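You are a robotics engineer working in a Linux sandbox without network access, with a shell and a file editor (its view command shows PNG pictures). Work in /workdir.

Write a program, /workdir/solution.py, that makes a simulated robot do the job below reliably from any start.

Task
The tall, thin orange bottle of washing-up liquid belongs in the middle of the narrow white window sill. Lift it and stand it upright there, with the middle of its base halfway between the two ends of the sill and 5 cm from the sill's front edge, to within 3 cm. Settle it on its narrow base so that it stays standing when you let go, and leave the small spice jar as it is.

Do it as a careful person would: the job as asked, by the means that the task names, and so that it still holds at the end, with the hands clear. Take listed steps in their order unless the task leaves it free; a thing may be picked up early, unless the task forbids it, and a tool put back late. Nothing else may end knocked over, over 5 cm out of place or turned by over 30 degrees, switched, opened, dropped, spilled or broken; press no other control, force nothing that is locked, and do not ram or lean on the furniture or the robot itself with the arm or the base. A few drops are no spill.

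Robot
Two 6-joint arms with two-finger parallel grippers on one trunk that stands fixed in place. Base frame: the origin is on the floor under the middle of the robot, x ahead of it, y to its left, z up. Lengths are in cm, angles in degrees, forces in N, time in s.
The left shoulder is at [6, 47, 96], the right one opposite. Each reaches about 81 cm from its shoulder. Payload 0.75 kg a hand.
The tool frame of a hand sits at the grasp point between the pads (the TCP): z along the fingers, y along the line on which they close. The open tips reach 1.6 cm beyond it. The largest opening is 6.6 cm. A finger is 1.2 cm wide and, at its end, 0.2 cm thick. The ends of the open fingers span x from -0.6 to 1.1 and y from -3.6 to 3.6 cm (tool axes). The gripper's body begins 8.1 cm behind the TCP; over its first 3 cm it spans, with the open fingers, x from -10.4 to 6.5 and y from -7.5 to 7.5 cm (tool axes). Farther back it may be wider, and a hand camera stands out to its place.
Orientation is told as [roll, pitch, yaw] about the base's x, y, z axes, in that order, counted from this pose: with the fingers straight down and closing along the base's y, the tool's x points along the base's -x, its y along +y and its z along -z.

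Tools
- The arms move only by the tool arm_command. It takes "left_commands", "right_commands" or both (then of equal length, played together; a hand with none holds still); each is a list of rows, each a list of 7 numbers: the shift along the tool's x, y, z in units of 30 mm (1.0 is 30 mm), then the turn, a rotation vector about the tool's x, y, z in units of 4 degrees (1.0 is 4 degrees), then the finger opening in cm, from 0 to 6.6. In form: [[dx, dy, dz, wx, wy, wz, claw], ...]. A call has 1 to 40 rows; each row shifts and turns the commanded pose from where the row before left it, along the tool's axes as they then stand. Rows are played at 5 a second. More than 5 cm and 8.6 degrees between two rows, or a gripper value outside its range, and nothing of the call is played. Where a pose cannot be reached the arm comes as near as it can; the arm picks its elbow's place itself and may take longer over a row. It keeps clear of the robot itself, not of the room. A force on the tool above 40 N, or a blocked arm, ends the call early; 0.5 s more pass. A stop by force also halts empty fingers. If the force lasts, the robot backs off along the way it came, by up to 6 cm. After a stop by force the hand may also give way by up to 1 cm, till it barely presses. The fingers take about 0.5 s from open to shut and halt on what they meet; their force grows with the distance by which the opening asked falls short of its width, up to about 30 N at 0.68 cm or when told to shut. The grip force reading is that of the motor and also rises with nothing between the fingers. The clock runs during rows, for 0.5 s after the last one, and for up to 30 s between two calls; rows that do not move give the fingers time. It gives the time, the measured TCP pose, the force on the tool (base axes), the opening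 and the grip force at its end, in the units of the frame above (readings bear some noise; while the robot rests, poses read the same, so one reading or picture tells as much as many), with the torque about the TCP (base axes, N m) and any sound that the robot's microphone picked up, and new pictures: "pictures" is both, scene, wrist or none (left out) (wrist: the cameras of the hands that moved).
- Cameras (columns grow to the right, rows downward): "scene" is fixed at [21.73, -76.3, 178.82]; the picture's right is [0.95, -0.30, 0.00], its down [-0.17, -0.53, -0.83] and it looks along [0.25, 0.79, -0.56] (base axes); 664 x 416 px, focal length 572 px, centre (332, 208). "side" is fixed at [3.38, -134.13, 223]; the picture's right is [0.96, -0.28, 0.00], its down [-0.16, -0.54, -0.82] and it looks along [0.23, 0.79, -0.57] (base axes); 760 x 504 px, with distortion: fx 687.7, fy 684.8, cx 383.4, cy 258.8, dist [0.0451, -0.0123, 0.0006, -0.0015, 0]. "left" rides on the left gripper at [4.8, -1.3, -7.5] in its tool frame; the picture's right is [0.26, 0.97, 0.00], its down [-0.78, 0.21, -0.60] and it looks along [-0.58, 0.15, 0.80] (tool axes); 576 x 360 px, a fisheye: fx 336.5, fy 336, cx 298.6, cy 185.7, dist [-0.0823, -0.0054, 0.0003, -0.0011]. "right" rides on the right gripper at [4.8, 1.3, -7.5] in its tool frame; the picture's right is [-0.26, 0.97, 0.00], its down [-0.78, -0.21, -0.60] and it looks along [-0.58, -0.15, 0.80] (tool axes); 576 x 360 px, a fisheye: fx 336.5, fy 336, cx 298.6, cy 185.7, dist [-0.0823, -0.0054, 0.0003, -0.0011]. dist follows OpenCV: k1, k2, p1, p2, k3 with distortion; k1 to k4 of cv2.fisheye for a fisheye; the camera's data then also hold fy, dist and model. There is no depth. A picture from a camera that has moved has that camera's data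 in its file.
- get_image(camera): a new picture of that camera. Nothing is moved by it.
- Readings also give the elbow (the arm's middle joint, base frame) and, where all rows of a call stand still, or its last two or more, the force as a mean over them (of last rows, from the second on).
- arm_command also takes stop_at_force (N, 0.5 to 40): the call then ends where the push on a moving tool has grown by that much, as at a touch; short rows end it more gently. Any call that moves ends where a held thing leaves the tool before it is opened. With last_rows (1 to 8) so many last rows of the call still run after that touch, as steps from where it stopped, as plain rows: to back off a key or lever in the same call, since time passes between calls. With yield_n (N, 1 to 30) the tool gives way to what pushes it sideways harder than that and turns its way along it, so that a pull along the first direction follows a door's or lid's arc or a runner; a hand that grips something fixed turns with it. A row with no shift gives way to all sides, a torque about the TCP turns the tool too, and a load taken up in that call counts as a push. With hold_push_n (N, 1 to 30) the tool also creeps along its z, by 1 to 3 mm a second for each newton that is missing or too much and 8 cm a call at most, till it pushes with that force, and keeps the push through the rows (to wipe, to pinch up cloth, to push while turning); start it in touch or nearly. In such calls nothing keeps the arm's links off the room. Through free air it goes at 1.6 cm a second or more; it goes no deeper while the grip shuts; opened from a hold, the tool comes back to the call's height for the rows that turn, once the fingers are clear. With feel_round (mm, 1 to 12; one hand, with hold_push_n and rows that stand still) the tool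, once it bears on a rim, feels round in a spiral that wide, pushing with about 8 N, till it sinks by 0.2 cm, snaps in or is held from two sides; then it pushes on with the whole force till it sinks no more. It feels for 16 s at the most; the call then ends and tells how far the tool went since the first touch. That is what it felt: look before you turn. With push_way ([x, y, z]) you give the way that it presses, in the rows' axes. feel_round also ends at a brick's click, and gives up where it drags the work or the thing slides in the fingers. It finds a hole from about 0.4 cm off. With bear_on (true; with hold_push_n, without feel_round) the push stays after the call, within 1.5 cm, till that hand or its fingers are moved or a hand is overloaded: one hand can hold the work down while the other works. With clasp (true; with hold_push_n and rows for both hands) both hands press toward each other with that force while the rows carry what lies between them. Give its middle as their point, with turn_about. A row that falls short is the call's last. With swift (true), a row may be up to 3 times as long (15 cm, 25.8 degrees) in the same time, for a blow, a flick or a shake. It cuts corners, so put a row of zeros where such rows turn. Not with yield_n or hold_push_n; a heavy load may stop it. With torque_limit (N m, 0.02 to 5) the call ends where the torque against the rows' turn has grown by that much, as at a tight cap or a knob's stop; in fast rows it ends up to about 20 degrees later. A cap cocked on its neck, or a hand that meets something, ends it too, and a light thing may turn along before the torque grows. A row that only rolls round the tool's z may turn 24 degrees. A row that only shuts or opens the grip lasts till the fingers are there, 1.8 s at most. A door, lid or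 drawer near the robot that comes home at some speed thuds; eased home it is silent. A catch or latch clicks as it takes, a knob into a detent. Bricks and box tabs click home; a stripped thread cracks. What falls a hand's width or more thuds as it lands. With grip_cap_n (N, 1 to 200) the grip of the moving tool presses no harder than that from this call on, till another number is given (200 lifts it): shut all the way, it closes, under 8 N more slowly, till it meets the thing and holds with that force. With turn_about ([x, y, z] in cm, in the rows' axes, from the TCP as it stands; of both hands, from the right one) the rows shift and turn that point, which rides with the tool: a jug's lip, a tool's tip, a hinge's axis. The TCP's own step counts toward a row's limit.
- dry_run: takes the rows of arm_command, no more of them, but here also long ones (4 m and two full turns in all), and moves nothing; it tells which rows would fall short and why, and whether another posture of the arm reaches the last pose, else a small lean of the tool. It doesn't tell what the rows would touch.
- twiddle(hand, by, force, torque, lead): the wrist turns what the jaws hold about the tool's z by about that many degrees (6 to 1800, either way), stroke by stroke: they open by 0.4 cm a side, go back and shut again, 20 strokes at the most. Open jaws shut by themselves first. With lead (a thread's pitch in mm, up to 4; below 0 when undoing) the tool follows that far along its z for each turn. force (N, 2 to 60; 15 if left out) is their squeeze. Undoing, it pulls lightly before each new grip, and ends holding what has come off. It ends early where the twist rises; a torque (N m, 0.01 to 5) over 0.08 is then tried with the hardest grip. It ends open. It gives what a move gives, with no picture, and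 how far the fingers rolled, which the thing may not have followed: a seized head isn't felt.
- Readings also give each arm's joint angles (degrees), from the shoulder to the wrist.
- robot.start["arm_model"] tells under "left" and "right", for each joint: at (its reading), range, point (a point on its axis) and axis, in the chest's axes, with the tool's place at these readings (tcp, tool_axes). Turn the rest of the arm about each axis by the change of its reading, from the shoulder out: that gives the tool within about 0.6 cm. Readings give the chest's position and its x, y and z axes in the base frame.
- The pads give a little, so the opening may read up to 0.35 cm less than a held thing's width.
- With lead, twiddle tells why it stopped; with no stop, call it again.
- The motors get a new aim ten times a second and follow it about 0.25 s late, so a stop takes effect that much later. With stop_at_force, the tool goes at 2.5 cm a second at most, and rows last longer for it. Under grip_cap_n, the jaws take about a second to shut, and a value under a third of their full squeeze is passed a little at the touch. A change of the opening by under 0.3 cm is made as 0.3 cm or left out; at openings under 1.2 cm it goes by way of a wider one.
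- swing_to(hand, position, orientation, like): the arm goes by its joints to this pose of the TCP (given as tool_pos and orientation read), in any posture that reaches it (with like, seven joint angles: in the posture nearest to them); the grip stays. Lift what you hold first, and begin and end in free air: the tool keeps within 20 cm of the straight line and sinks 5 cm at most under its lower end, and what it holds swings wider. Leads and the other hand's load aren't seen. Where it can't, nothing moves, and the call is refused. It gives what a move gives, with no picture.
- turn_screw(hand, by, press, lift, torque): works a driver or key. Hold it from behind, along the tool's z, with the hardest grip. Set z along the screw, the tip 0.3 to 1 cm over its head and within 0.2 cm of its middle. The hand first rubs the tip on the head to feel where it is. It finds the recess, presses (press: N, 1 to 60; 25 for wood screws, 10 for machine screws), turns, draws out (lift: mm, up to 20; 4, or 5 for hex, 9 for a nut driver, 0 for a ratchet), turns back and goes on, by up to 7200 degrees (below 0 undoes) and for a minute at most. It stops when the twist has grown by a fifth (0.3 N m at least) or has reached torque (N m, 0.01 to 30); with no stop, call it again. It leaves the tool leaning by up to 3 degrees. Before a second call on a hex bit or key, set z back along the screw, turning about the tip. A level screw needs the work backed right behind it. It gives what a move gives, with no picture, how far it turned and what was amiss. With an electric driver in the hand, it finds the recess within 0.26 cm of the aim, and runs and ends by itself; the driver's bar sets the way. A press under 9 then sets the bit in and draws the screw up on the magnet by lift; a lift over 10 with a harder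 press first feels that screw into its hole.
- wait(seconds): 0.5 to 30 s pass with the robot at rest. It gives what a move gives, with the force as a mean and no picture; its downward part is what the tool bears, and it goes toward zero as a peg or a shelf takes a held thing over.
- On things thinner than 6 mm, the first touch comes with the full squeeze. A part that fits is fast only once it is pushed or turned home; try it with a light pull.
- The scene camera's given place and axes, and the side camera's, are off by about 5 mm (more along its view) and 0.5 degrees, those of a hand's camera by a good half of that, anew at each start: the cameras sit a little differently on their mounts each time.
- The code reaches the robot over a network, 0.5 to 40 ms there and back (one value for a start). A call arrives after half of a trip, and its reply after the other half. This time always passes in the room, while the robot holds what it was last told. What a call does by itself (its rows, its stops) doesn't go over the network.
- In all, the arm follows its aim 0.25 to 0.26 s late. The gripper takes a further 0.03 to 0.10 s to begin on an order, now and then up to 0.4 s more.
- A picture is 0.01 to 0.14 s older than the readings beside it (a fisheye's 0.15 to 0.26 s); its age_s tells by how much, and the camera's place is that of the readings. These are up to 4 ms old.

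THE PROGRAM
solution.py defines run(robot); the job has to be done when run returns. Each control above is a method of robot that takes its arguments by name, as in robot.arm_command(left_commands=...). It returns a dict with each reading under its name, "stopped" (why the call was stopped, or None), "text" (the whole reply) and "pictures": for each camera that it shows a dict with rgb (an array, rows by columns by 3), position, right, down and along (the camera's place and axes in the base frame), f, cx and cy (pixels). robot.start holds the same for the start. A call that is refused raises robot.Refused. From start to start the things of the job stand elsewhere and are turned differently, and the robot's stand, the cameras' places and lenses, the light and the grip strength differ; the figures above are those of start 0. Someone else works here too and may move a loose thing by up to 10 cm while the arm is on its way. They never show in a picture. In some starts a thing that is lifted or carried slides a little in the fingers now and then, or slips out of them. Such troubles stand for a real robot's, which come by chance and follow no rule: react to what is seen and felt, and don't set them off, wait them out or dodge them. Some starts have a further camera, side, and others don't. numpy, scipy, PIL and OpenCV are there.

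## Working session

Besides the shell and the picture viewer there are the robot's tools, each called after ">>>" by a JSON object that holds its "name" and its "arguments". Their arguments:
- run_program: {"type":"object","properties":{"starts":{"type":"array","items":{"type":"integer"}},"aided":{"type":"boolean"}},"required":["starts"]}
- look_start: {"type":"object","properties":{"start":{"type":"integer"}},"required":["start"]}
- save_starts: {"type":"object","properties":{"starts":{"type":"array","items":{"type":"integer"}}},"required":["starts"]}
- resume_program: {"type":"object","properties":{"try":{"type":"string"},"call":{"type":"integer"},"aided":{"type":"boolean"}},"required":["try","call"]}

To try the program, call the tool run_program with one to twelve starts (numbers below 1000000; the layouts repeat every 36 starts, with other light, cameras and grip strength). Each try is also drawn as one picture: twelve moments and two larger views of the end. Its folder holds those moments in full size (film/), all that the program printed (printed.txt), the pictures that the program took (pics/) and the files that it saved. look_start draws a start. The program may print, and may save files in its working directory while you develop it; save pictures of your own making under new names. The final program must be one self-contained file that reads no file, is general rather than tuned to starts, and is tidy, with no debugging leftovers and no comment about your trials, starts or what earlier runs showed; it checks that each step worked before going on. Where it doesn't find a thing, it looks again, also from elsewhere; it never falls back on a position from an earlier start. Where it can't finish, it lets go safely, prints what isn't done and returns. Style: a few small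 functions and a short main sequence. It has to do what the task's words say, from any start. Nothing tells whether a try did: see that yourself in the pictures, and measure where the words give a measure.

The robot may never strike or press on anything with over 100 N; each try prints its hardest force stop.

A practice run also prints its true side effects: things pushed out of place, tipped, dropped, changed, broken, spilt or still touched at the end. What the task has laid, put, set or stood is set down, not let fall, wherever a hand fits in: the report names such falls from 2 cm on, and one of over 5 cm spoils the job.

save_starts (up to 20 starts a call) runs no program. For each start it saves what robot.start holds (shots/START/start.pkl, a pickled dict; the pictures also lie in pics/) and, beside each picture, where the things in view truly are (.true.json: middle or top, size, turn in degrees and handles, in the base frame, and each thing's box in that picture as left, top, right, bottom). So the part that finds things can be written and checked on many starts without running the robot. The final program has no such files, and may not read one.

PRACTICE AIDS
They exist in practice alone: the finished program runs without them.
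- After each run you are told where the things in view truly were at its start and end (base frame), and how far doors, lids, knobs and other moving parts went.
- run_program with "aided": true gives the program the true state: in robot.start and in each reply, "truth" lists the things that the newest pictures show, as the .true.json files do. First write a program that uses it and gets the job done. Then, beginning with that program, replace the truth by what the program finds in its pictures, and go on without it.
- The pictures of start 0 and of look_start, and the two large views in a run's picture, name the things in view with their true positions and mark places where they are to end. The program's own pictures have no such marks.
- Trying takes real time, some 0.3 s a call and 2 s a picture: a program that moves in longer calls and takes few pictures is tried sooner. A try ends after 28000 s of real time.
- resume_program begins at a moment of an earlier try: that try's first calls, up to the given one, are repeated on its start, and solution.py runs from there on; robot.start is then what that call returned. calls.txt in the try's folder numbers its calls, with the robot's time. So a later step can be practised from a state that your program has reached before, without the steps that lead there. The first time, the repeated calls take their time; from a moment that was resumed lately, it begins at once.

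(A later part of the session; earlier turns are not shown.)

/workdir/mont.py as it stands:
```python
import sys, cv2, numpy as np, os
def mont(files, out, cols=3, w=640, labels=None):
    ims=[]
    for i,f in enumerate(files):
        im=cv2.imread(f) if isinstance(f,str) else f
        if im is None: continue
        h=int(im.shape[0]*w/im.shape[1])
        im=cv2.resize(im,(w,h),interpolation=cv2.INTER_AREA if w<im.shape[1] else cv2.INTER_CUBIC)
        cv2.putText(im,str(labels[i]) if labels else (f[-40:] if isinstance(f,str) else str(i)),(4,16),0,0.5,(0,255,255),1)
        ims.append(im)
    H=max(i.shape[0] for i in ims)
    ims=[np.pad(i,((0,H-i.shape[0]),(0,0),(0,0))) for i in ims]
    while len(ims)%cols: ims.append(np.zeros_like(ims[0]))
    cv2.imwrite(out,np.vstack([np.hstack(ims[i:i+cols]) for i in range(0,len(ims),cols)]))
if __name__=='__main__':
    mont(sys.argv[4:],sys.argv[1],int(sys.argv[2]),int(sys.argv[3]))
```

View /workdir/view/sceneA.png

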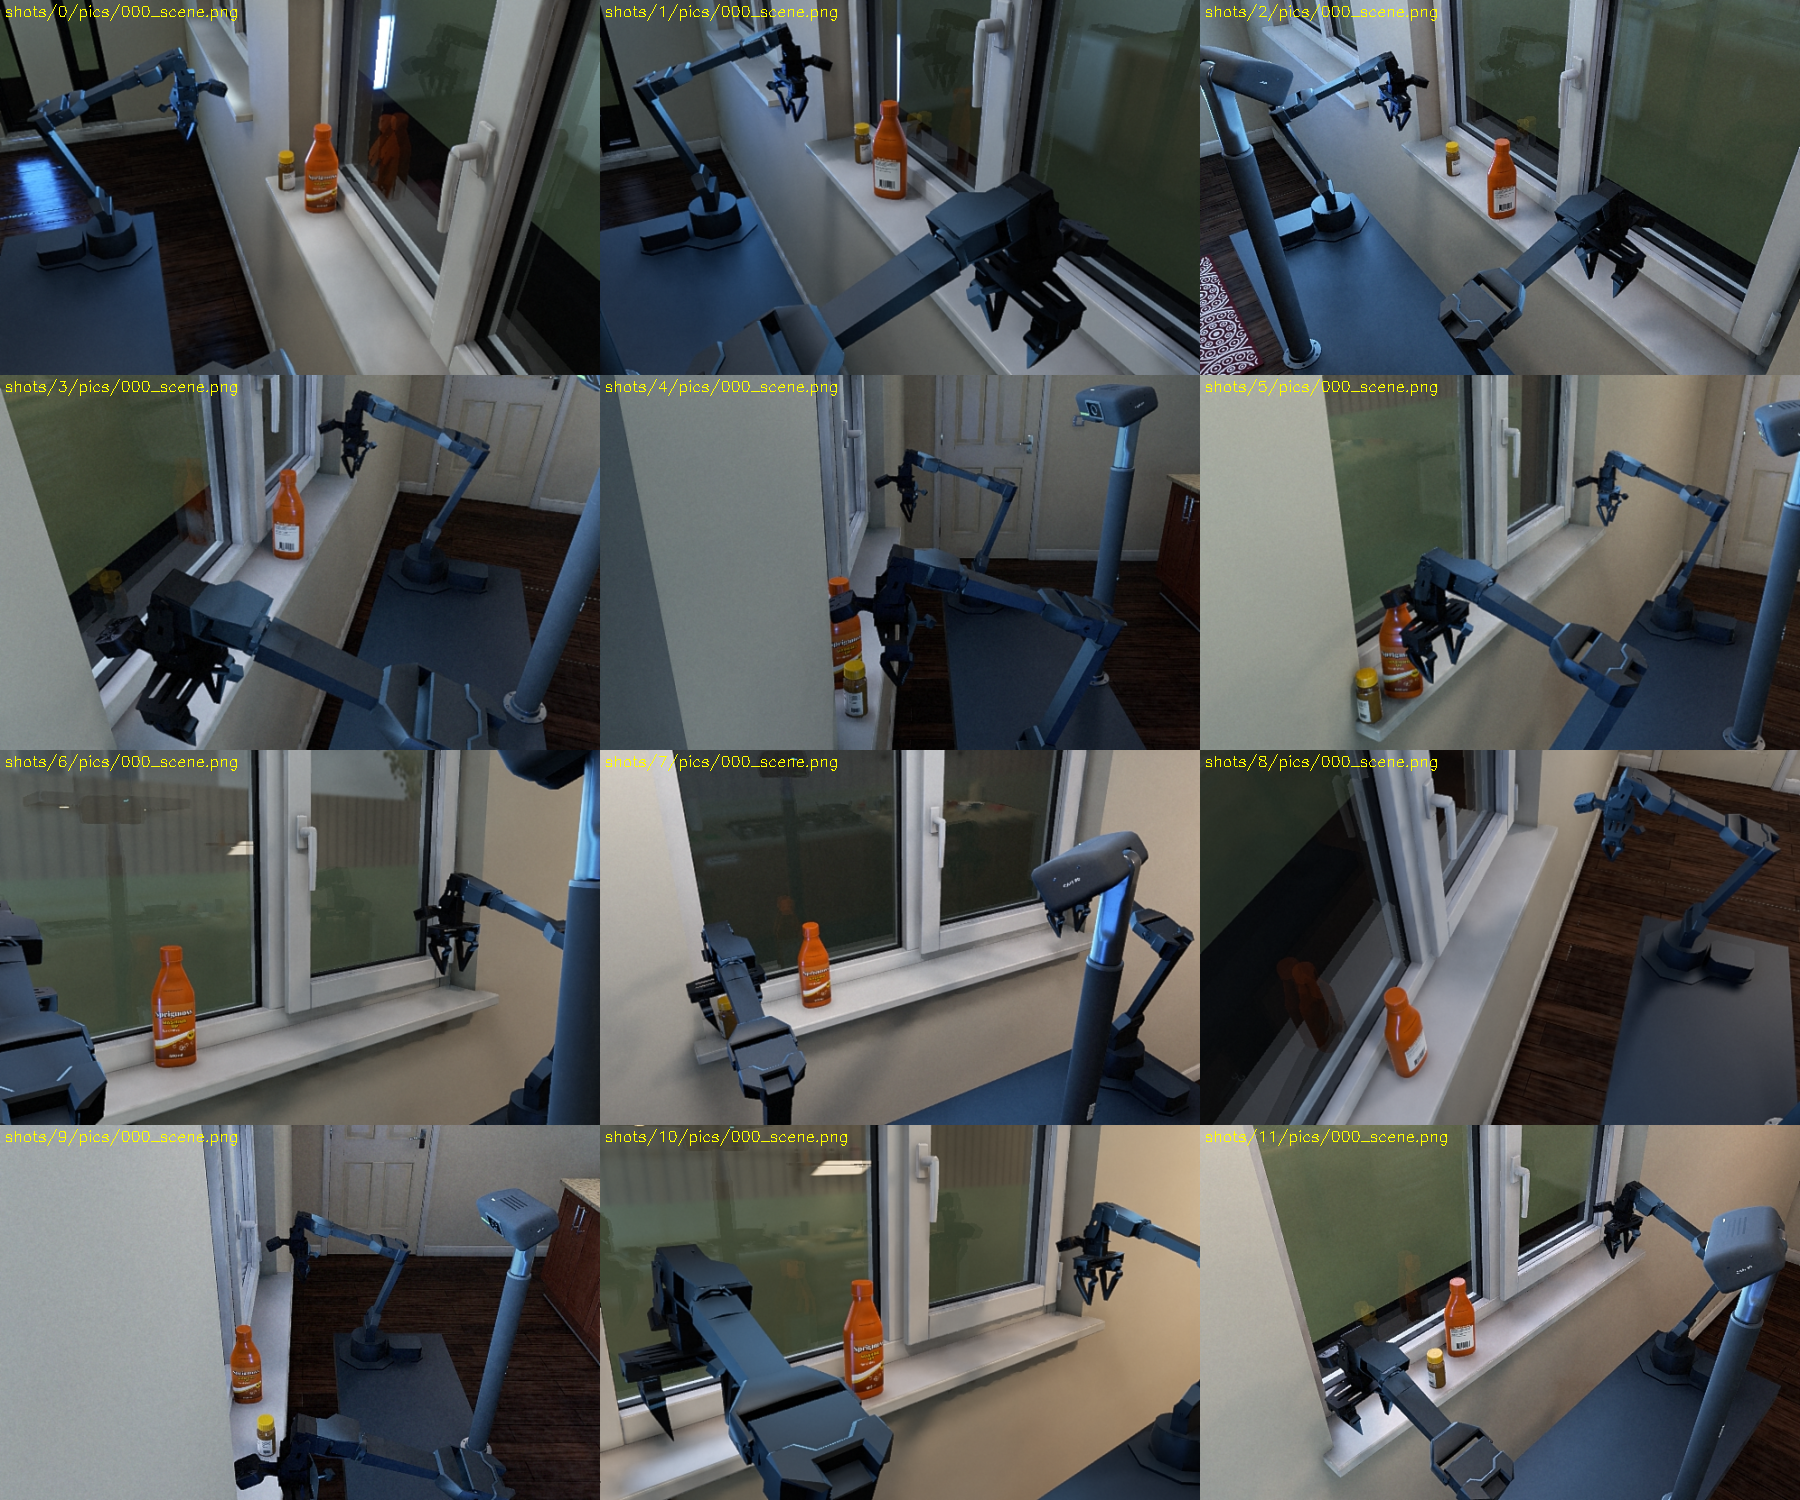

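View /workdir/view/sceneB.png

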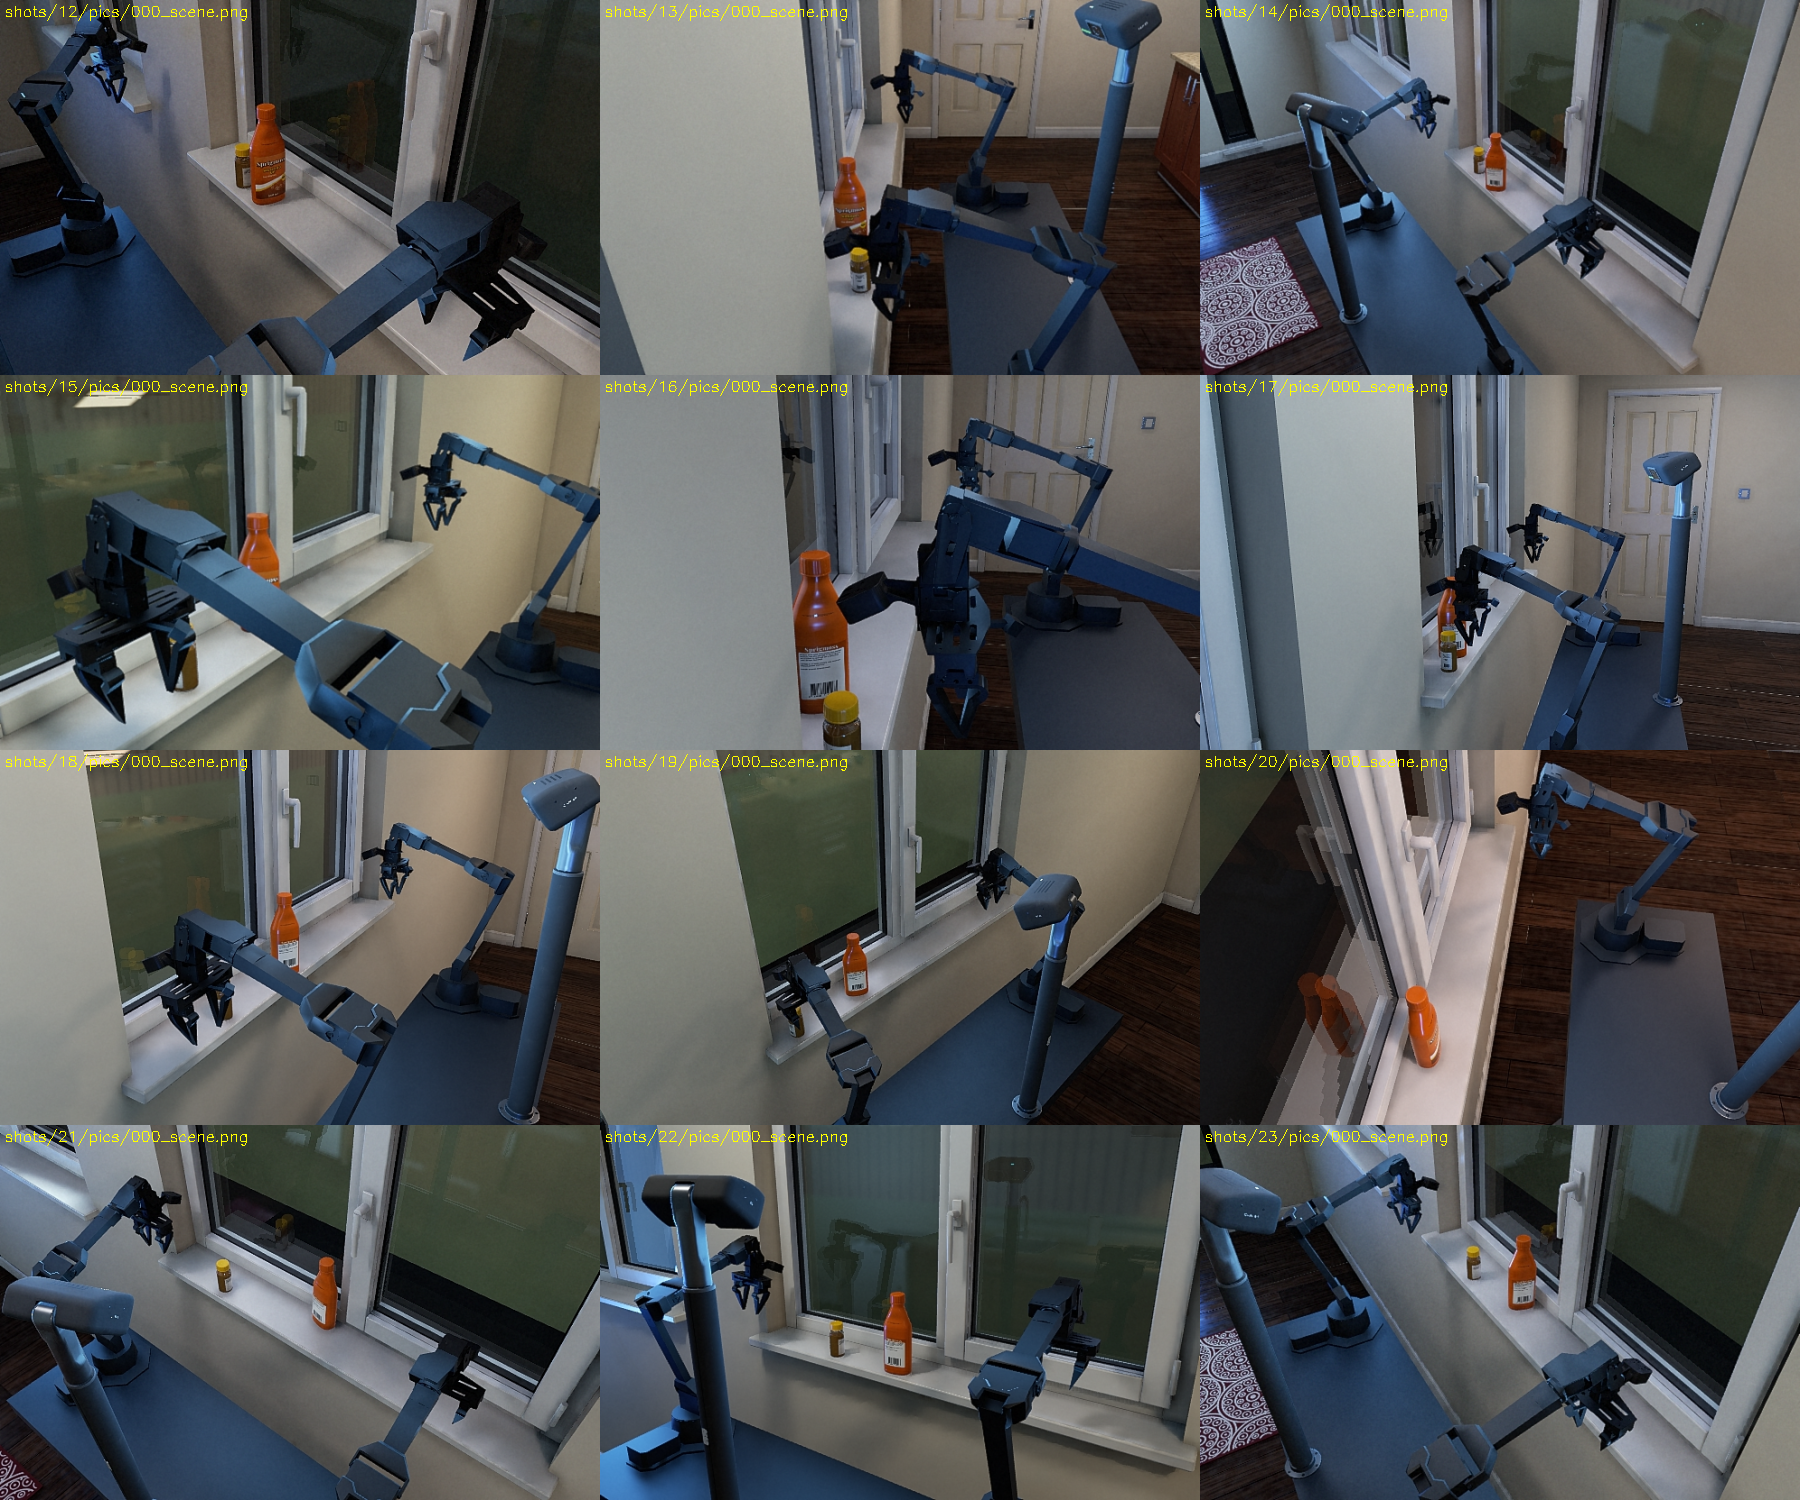

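View /workdir/view/sceneC.png

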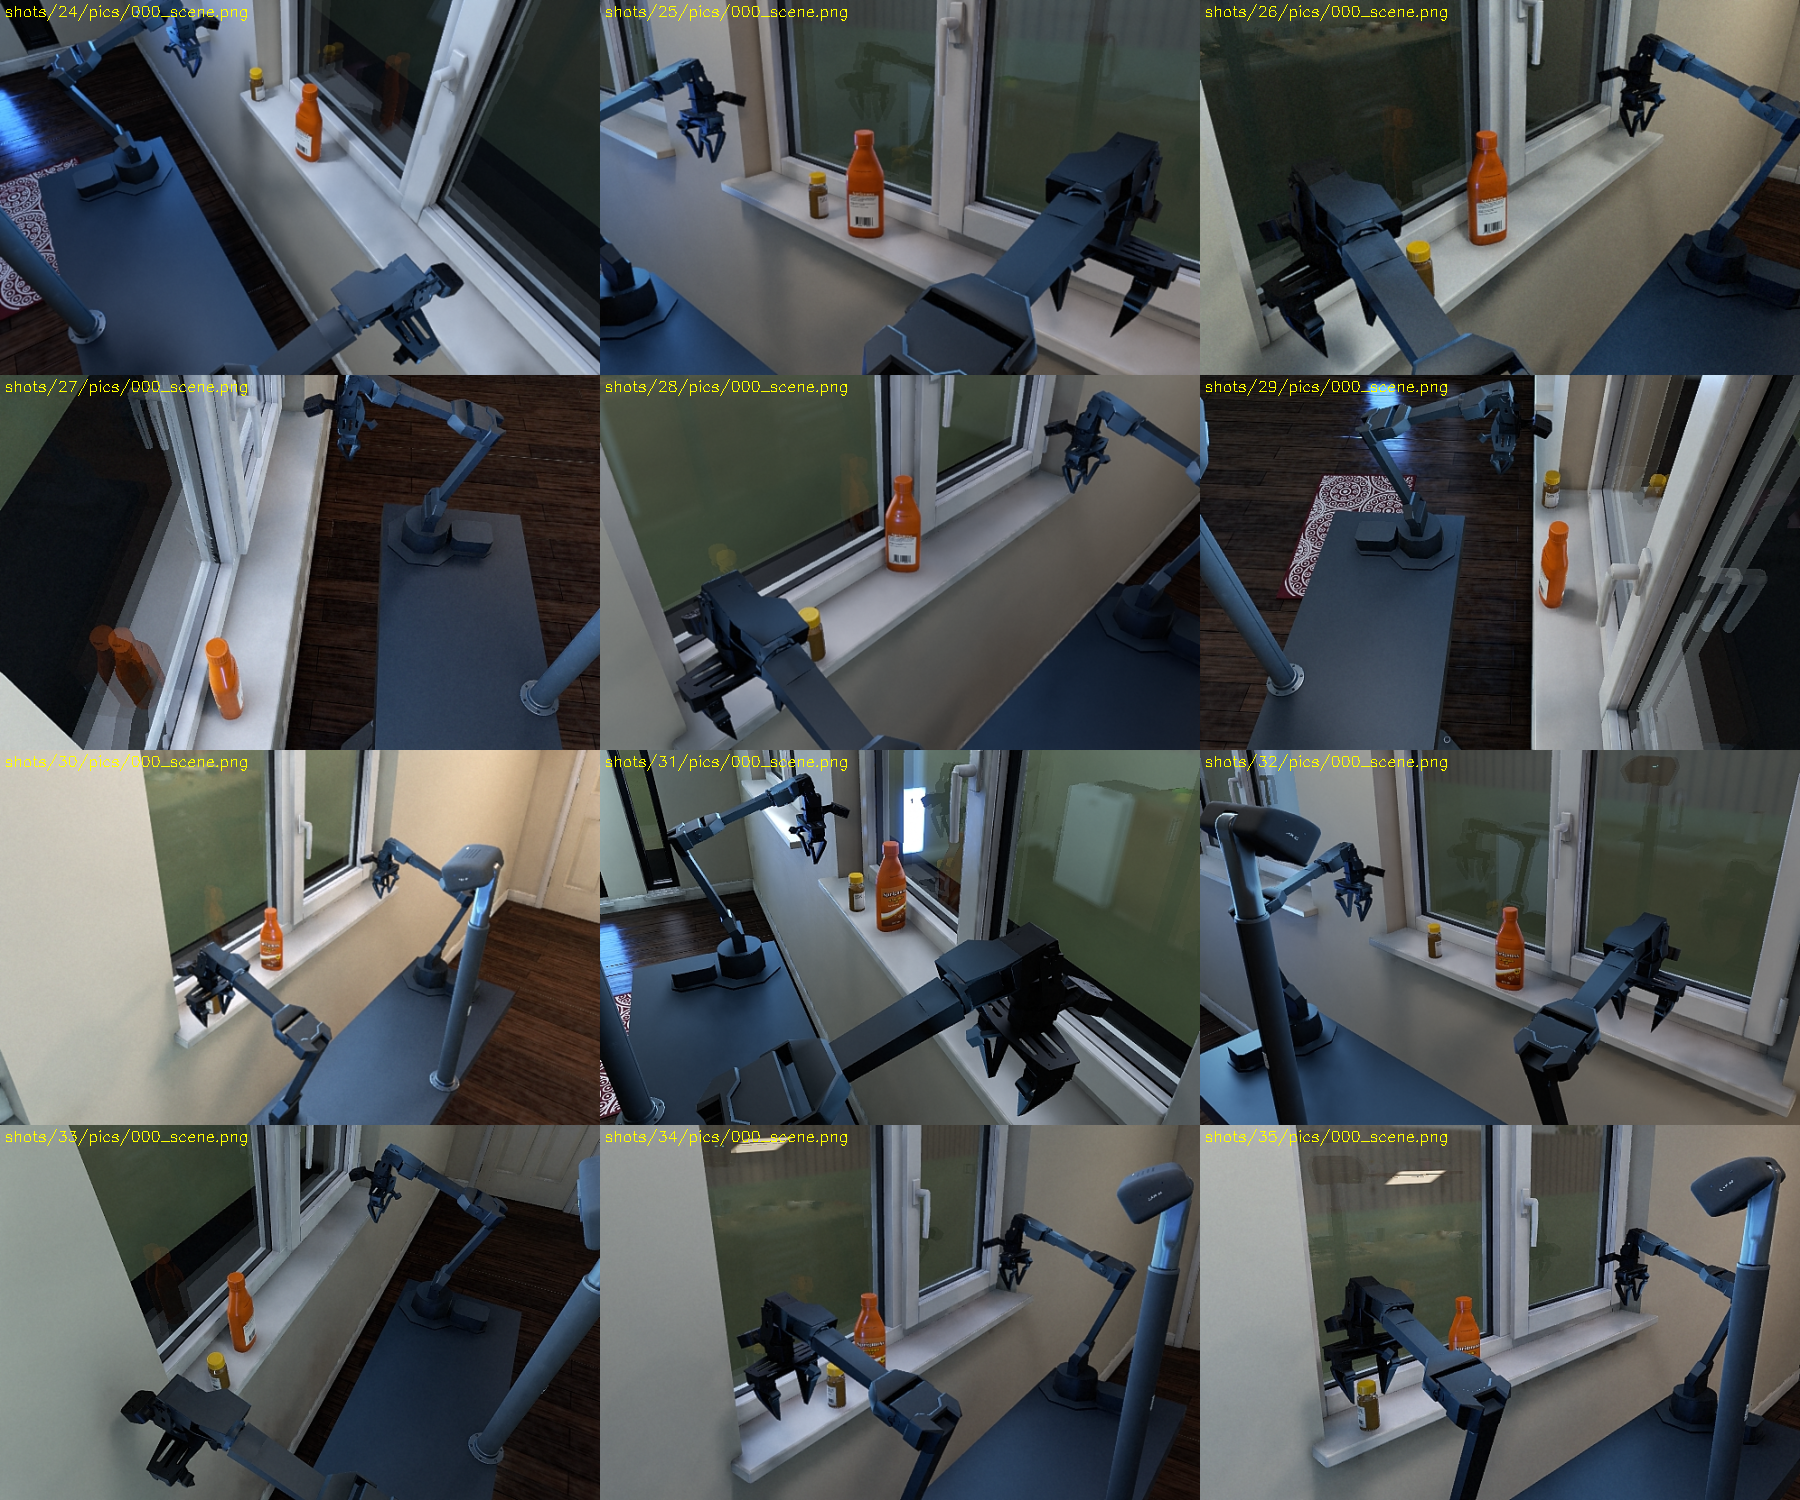

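```bash
cd /workdir; python3 - <<'E'
import cv2, json, numpy as np, pickle
from mont import mont
ims=[]
for s in [6,10,16,25,26,12]:
    im=cv2.imread(f'shots/{s}/pics/000_scene.png')
    t=[t for t in json.load(open(f'shots/{s}/pics/000_scene.true.json'))['things'] if t['name'].startswith('wash')][0]
    b=t['box']; cx=(b[0]+b[2])//2; cy=(b[1]+b[3])//2
    ims.append(cv2.getRectSubPix(im,(100,220),(cx,cy-10)))
mont(ims,'view/bottle.png',6,300)
for s in range(0,36,3):
    d=pickle.load(open(f'shots/{s}/start.pkl','rb'))
    for c in ('left','right'):
        p=d['pictures'][c]; print(s,c,p['rgb'].shape,p['f'],p.get('fy'),p['cx'],p['cy'],p.get('dist'),p.get('model'),p['position'],p['along'])
    p=d['pictures']['scene']; print('   scene',p.get('dist'),p.get('model'))
E
python3 mont.py view/wr.png 4 450 $(for i in 1 2 4 5 8 12; do echo shots/$i/pics/000_left.png shots/$i/pics/000_right.png; done)
```

```text
0 left (360, 576, 3) 336.5 336.0 298.6 185.7 [-0.0823 -0.0054  0.0003 -0.0011] fisheye [ 25.26  45.77 123.23] [ 0.573   0.1551 -0.8048]
0 right (360, 576, 3) 336.5 336.0 298.6 185.7 [-0.0823 -0.0054  0.0003 -0.0011] fisheye [ 25.34 -45.79 123.37] [ 0.5722 -0.1538 -0.8055]
   scene None None
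3 left (360, 576, 3) 336.5 336.0 298.6 185.7 [-0.0823 -0.0054  0.0003 -0.0011] fisheye [ 25.32  45.79 123.21] [ 0.5727  0.1505 -0.8059]
3 right (360, 576, 3) 336.5 336.0 298.6 185.7 [-0.0823 -0.0054  0.0003 -0.0011] fisheye [ 25.12 -45.88 123.37] [ 0.571  -0.1537 -0.8065]
   scene None None
6 left (360, 576, 3) 336.5 336.0 298.6 185.7 [-0.0823 -0.0054  0.0003 -0.0011] fisheye [ 25.37  45.66 123.18] [ 0.5692  0.1543 -0.8076]
6 right (360, 576, 3) 336.5 336.0 298.6 185.7 [-0.0823 -0.0054  0.0003 -0.0011] fisheye [ 25.13 -45.72 123.34] [ 0.5714 -0.1519 -0.8065]
   scene None None
9 left (360, 576, 3) 336.5 336.0 298.6 185.7 [-0.0823 -0.0054  0.0003 -0.0011] fisheye [ 25.22  45.64 123.22] [ 0.5702  0.1545 -0.8069]
9 right (360, 576, 3) 336.5 336.0 298.6 185.7 [-0.0823 -0.0054  0.0003 -0.0011] fisheye [ 25.39 -45.57 123.35] [ 0.5706 -0.1546 -0.8066]
   scene None None
12 left (360, 576, 3) 336.5 336.0 298.6 185.7 [-0.0823 -0.0054  0.0003 -0.0011] fisheye [ 18.06  63.02 123.2 ] [ 0.5736  0.151  -0.8051]
12 right (360, 576, 3) 336.5 336.0 298.6 185.7 [-0.0823 -0.0054  0.0003 -0.0011] fisheye [ 25.18 -45.88 123.41] [ 0.5737 -0.1518 -0.8049]
   scene None None
15 left (360, 576, 3) 336.5 336.0 298.6 185.7 [-0.0823 -0.0054  0.0003 -0.0011] fisheye [ 25.32  45.74 123.21] [ 0.5713  0.1508 -0.8068]
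15 right (360, 576, 3) 336.5 336.0 298.6 185.7 [-0.0823 -0.0054  0.0003 -0.0011] fisheye [ 25.17 -45.73 123.36] [ 0.5734 -0.1541 -0.8047]
   scene None None
18 left (360, 576, 3) 336.5 336.0 298.6 185.7 [-0.0823 -0.0054  0.0003 -0.0011] fisheye [ 25.29  45.69 123.25] [ 0.5693  0.1543 -0.8075]
18 right (360, 576, 3) 336.5 336.0 298.6 185.7 [-0.0823 -0.0054  0.0003 -0.0011] fisheye [ 25.16 -45.71 123.37] [ 0.5716 -0.1551 -0.8057]
   scene None None
21 left (360, 576, 3) 336.5 336.0 298.6 185.7 [-0.0823 -0.0054  0.0003 -0.0011] fisheye [ 25.28  45.72 123.22] [ 0.5704  0.1509 -0.8074]
21 right (360, 576, 3) 336.5 336.0 298.6 185.7 [-0.0823 -0.0054  0.0003 -0.0011] fisheye [ 25.25 -45.58 123.42] [ 0.5733 -0.153  -0.805 ]
   scene None None
24 left (360, 576, 3) 336.5 336.0 298.6 185.7 [-0.0823 -0.0054  0.0003 -0.0011] fisheye [ 25.3   45.8  123.23] [ 0.5726  0.1524 -0.8055]
24 right (360, 576, 3) 336.5 336.0 298.6 185.7 [-0.0823 -0.0054  0.0003 -0.0011] fisheye [ 25.16 -45.79 123.36] [ 0.5721 -0.1517 -0.8061]
   scene None None
27 left (360, 576, 3) 336.5 336.0 298.6 185.7 [-0.0823 -0.0054  0.0003 -0.0011] fisheye [ 25.22  45.76 123.23] [ 0.5728  0.1531 -0.8053]
27 right (360, 576, 3) 336.5 336.0 298.6 185.7 [-0.0823 -0.0054  0.0003 -0.0011] fisheye [ 25.37 -45.65 123.38] [ 0.5716 -0.1517 -0.8063]
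   scene None None
30 left (360, 576, 3) 336.5 336.0 298.6 185.7 [-0.0823 -0.0054  0.0003 -0.0011] fisheye [ 25.2   45.7  123.23] [ 0.5709  0.1537 -0.8065]
30 right (360, 576, 3) 336.5 336.0 298.6 185.7 [-0.0823 -0.0054  0.0003 -0.0011] fisheye [ 25.37 -45.75 123.35] [ 0.5713 -0.1527 -0.8065]
   scene None None
33 left (360, 576, 3) 336.5 336.0 298.6 185.7 [-0.0823 -0.0054  0.0003 -0.0011] fisheye [ 25.28  45.66 123.28] [ 0.5729  0.1531 -0.8052]
33 right (360, 576, 3) 336.5 336.0 298.6 185.7 [-0.0823 -0.0054  0.0003 -0.0011] fisheye [ 25.25 -45.59 123.36] [ 0.5712 -0.1521 -0.8066]
   scene None None
```

View /workdir/view/bottle.png

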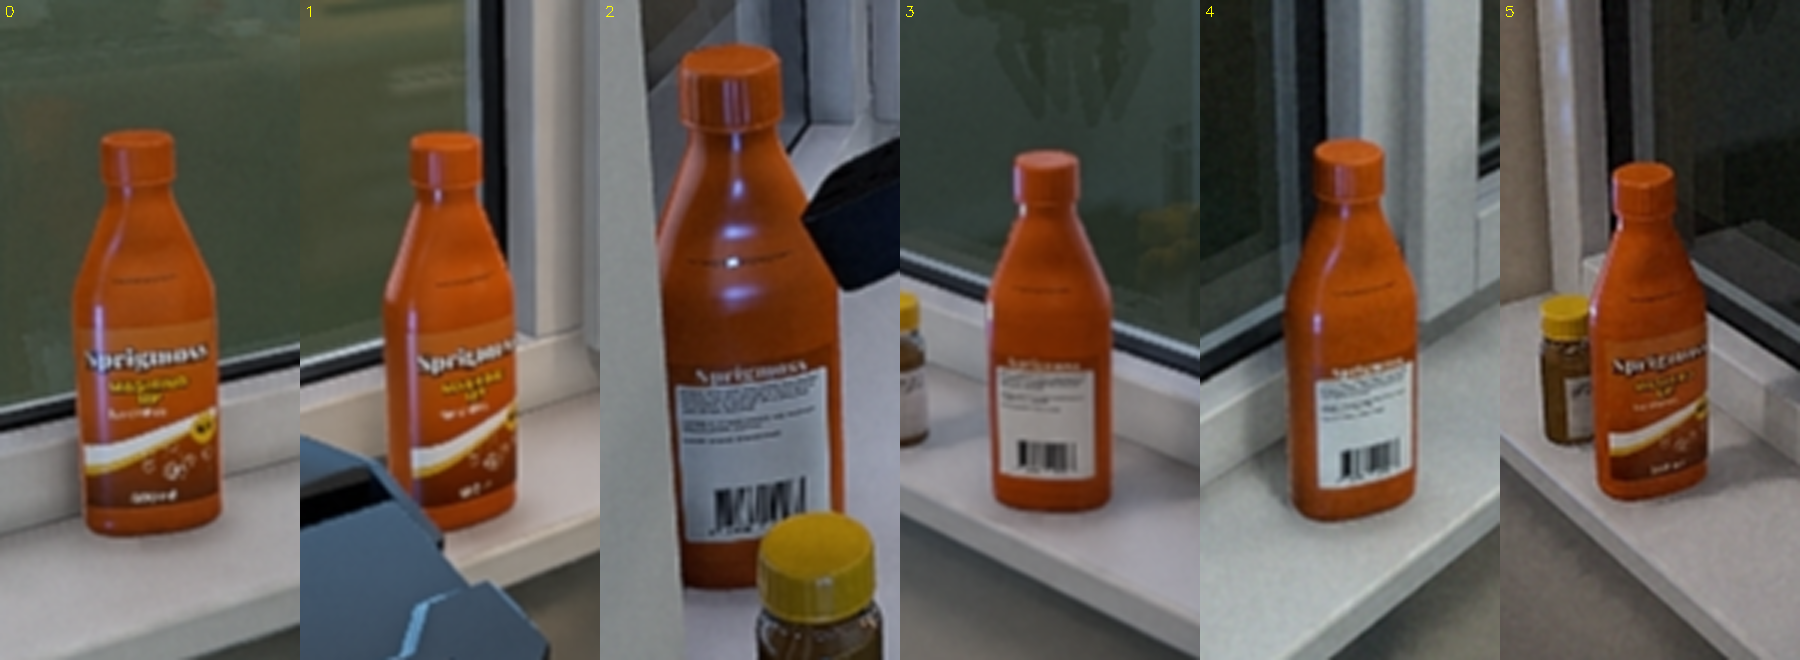

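View /workdir/view/wr.png

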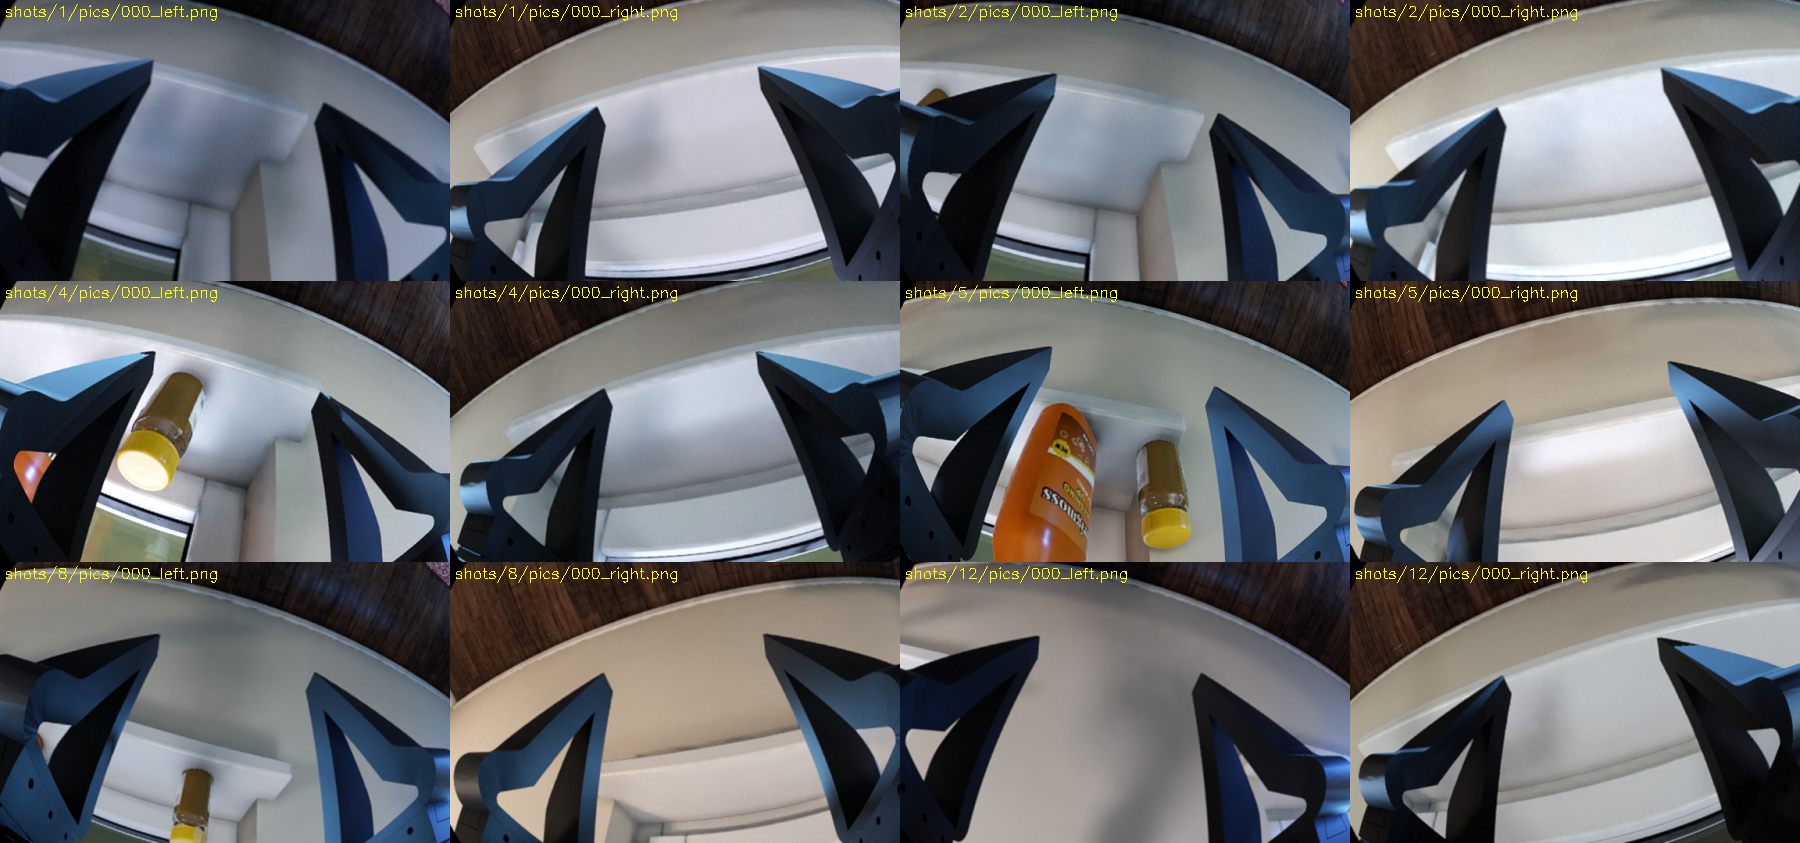

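```bash
cd /workdir; mkdir -p dev; cat > dev/base.py <<'E'
import pickle
import numpy as np
from scipy.spatial.transform import Rotation as Rot

DOWN = np.diag([-1.0, 1.0, -1.0])
LOG = []

def hand_axes(heading, dip):
    return Rot.from_euler('xyz', [0, dip - 90, heading], degrees=True).as_matrix() @ DOWN

class Arm:
    def __init__(self, robot, side):
        self.robot, self.side = robot, side
        self.model = robot.start['arm_model'][side]
        self.shoulder = np.array(self.model['point'][1]) + robot.start['chest position']
        self.read(robot.start)
        self.aim, self.aim_axes, self.claw = self.pos, self.axes, 6.6
    def read(self, r):
        s = self.side
        self.pos = np.array(r[s + '_tool_pos'])
        self.axes = Rot.from_euler('xyz', r[s + '_orientation'], degrees=True).as_matrix() @ DOWN
        self.width = r[s + '_width']; self.force = np.array(r[s + '_force']); self.joints = np.array(r[s + '_joint angles'])
        self.last = r
    def move(self, pos, axes=None, step=2.5, turn=6.0, rest=1, tag='', **kw):
        pos = np.array(pos, float)
        axes = self.aim_axes if axes is None else axes
        rv = Rot.from_matrix(self.aim_axes.T @ axes).as_rotvec()
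        n = int(max(1, np.ceil(np.linalg.norm(pos - self.aim) / step), np.ceil(np.degrees(np.linalg.norm(rv)) / turn)))
        rows = []
        for i in range(n):
            R = self.aim_axes @ Rot.from_rotvec(rv * i / n).as_matrix()
            rows.append([*(R.T @ (pos - self.aim) / n / 3), *(np.degrees(rv) / n / 4), self.claw])
        rows += [[0] * 6 + [self.claw]] * rest
        rows = [[float(v) for v in r] for r in rows]
        r = self.robot.arm_command(**{self.side + '_commands': rows}, **kw)
        self.aim, self.aim_axes = pos, axes
        self.read(r)
        err = np.degrees(Rot.from_matrix(self.axes @ axes.T).as_rotvec())
        print(tag, self.side, 't', r['clock'], 'aim', pos.round(1), 'err', (self.pos - pos).round(2), err.round(1), 'F', self.force, 'w', self.width, r[self.side + '_gripper_force'], 'q', self.joints, r['stopped'])
        LOG.append((tag, r))
        return r
    def radial(self, radius, heading, z, dip, **kw):
        h = np.radians(heading)
        p = [self.shoulder[0] + radius * np.cos(h), self.shoulder[1] + radius * np.sin(h), z]
        return self.move(p, hand_axes(heading, dip), **kw)

def dump():
    pickle.dump(LOG, open('log.pkl', 'wb'))
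E
cat > dev/e1.py <<'E'
def run(robot):
    LOG.append(('start', robot.start))
    L, R = Arm(robot, 'left'), Arm(robot, 'right')
    for a in (L, R):
        a.move(a.aim + [-8, 0, 0], tag='back')
    for a, hs in ((L, (5, -25, -55)), (R, (-45, -10, 25, 55))):
        for h in hs:
            r = a.radial(16, h, 120, 60, tag='survey', pictures='wrist')
        r = a.radial(16, 0, 120, 60, tag='park')
    print(r['text'])
    for i in range(3):
        R.move(R.aim, tag='still')
    r = robot.get_image(camera='scene'); LOG.append(('scene', r)); print(r.keys(), r['text'])
    try:
        r = robot.get_image(camera='side'); LOG.append(('side', r))
    except robot.Refused as e:
        print('refused', e)
    r = robot.dry_run(left_commands=[[0,0,10,0,0,0,6.6],[0,0,20,0,0,0,6.6]]); print(r)
    dump()
E
cat dev/base.py dev/e1.py > solution.py
```

```text
(no output)
```

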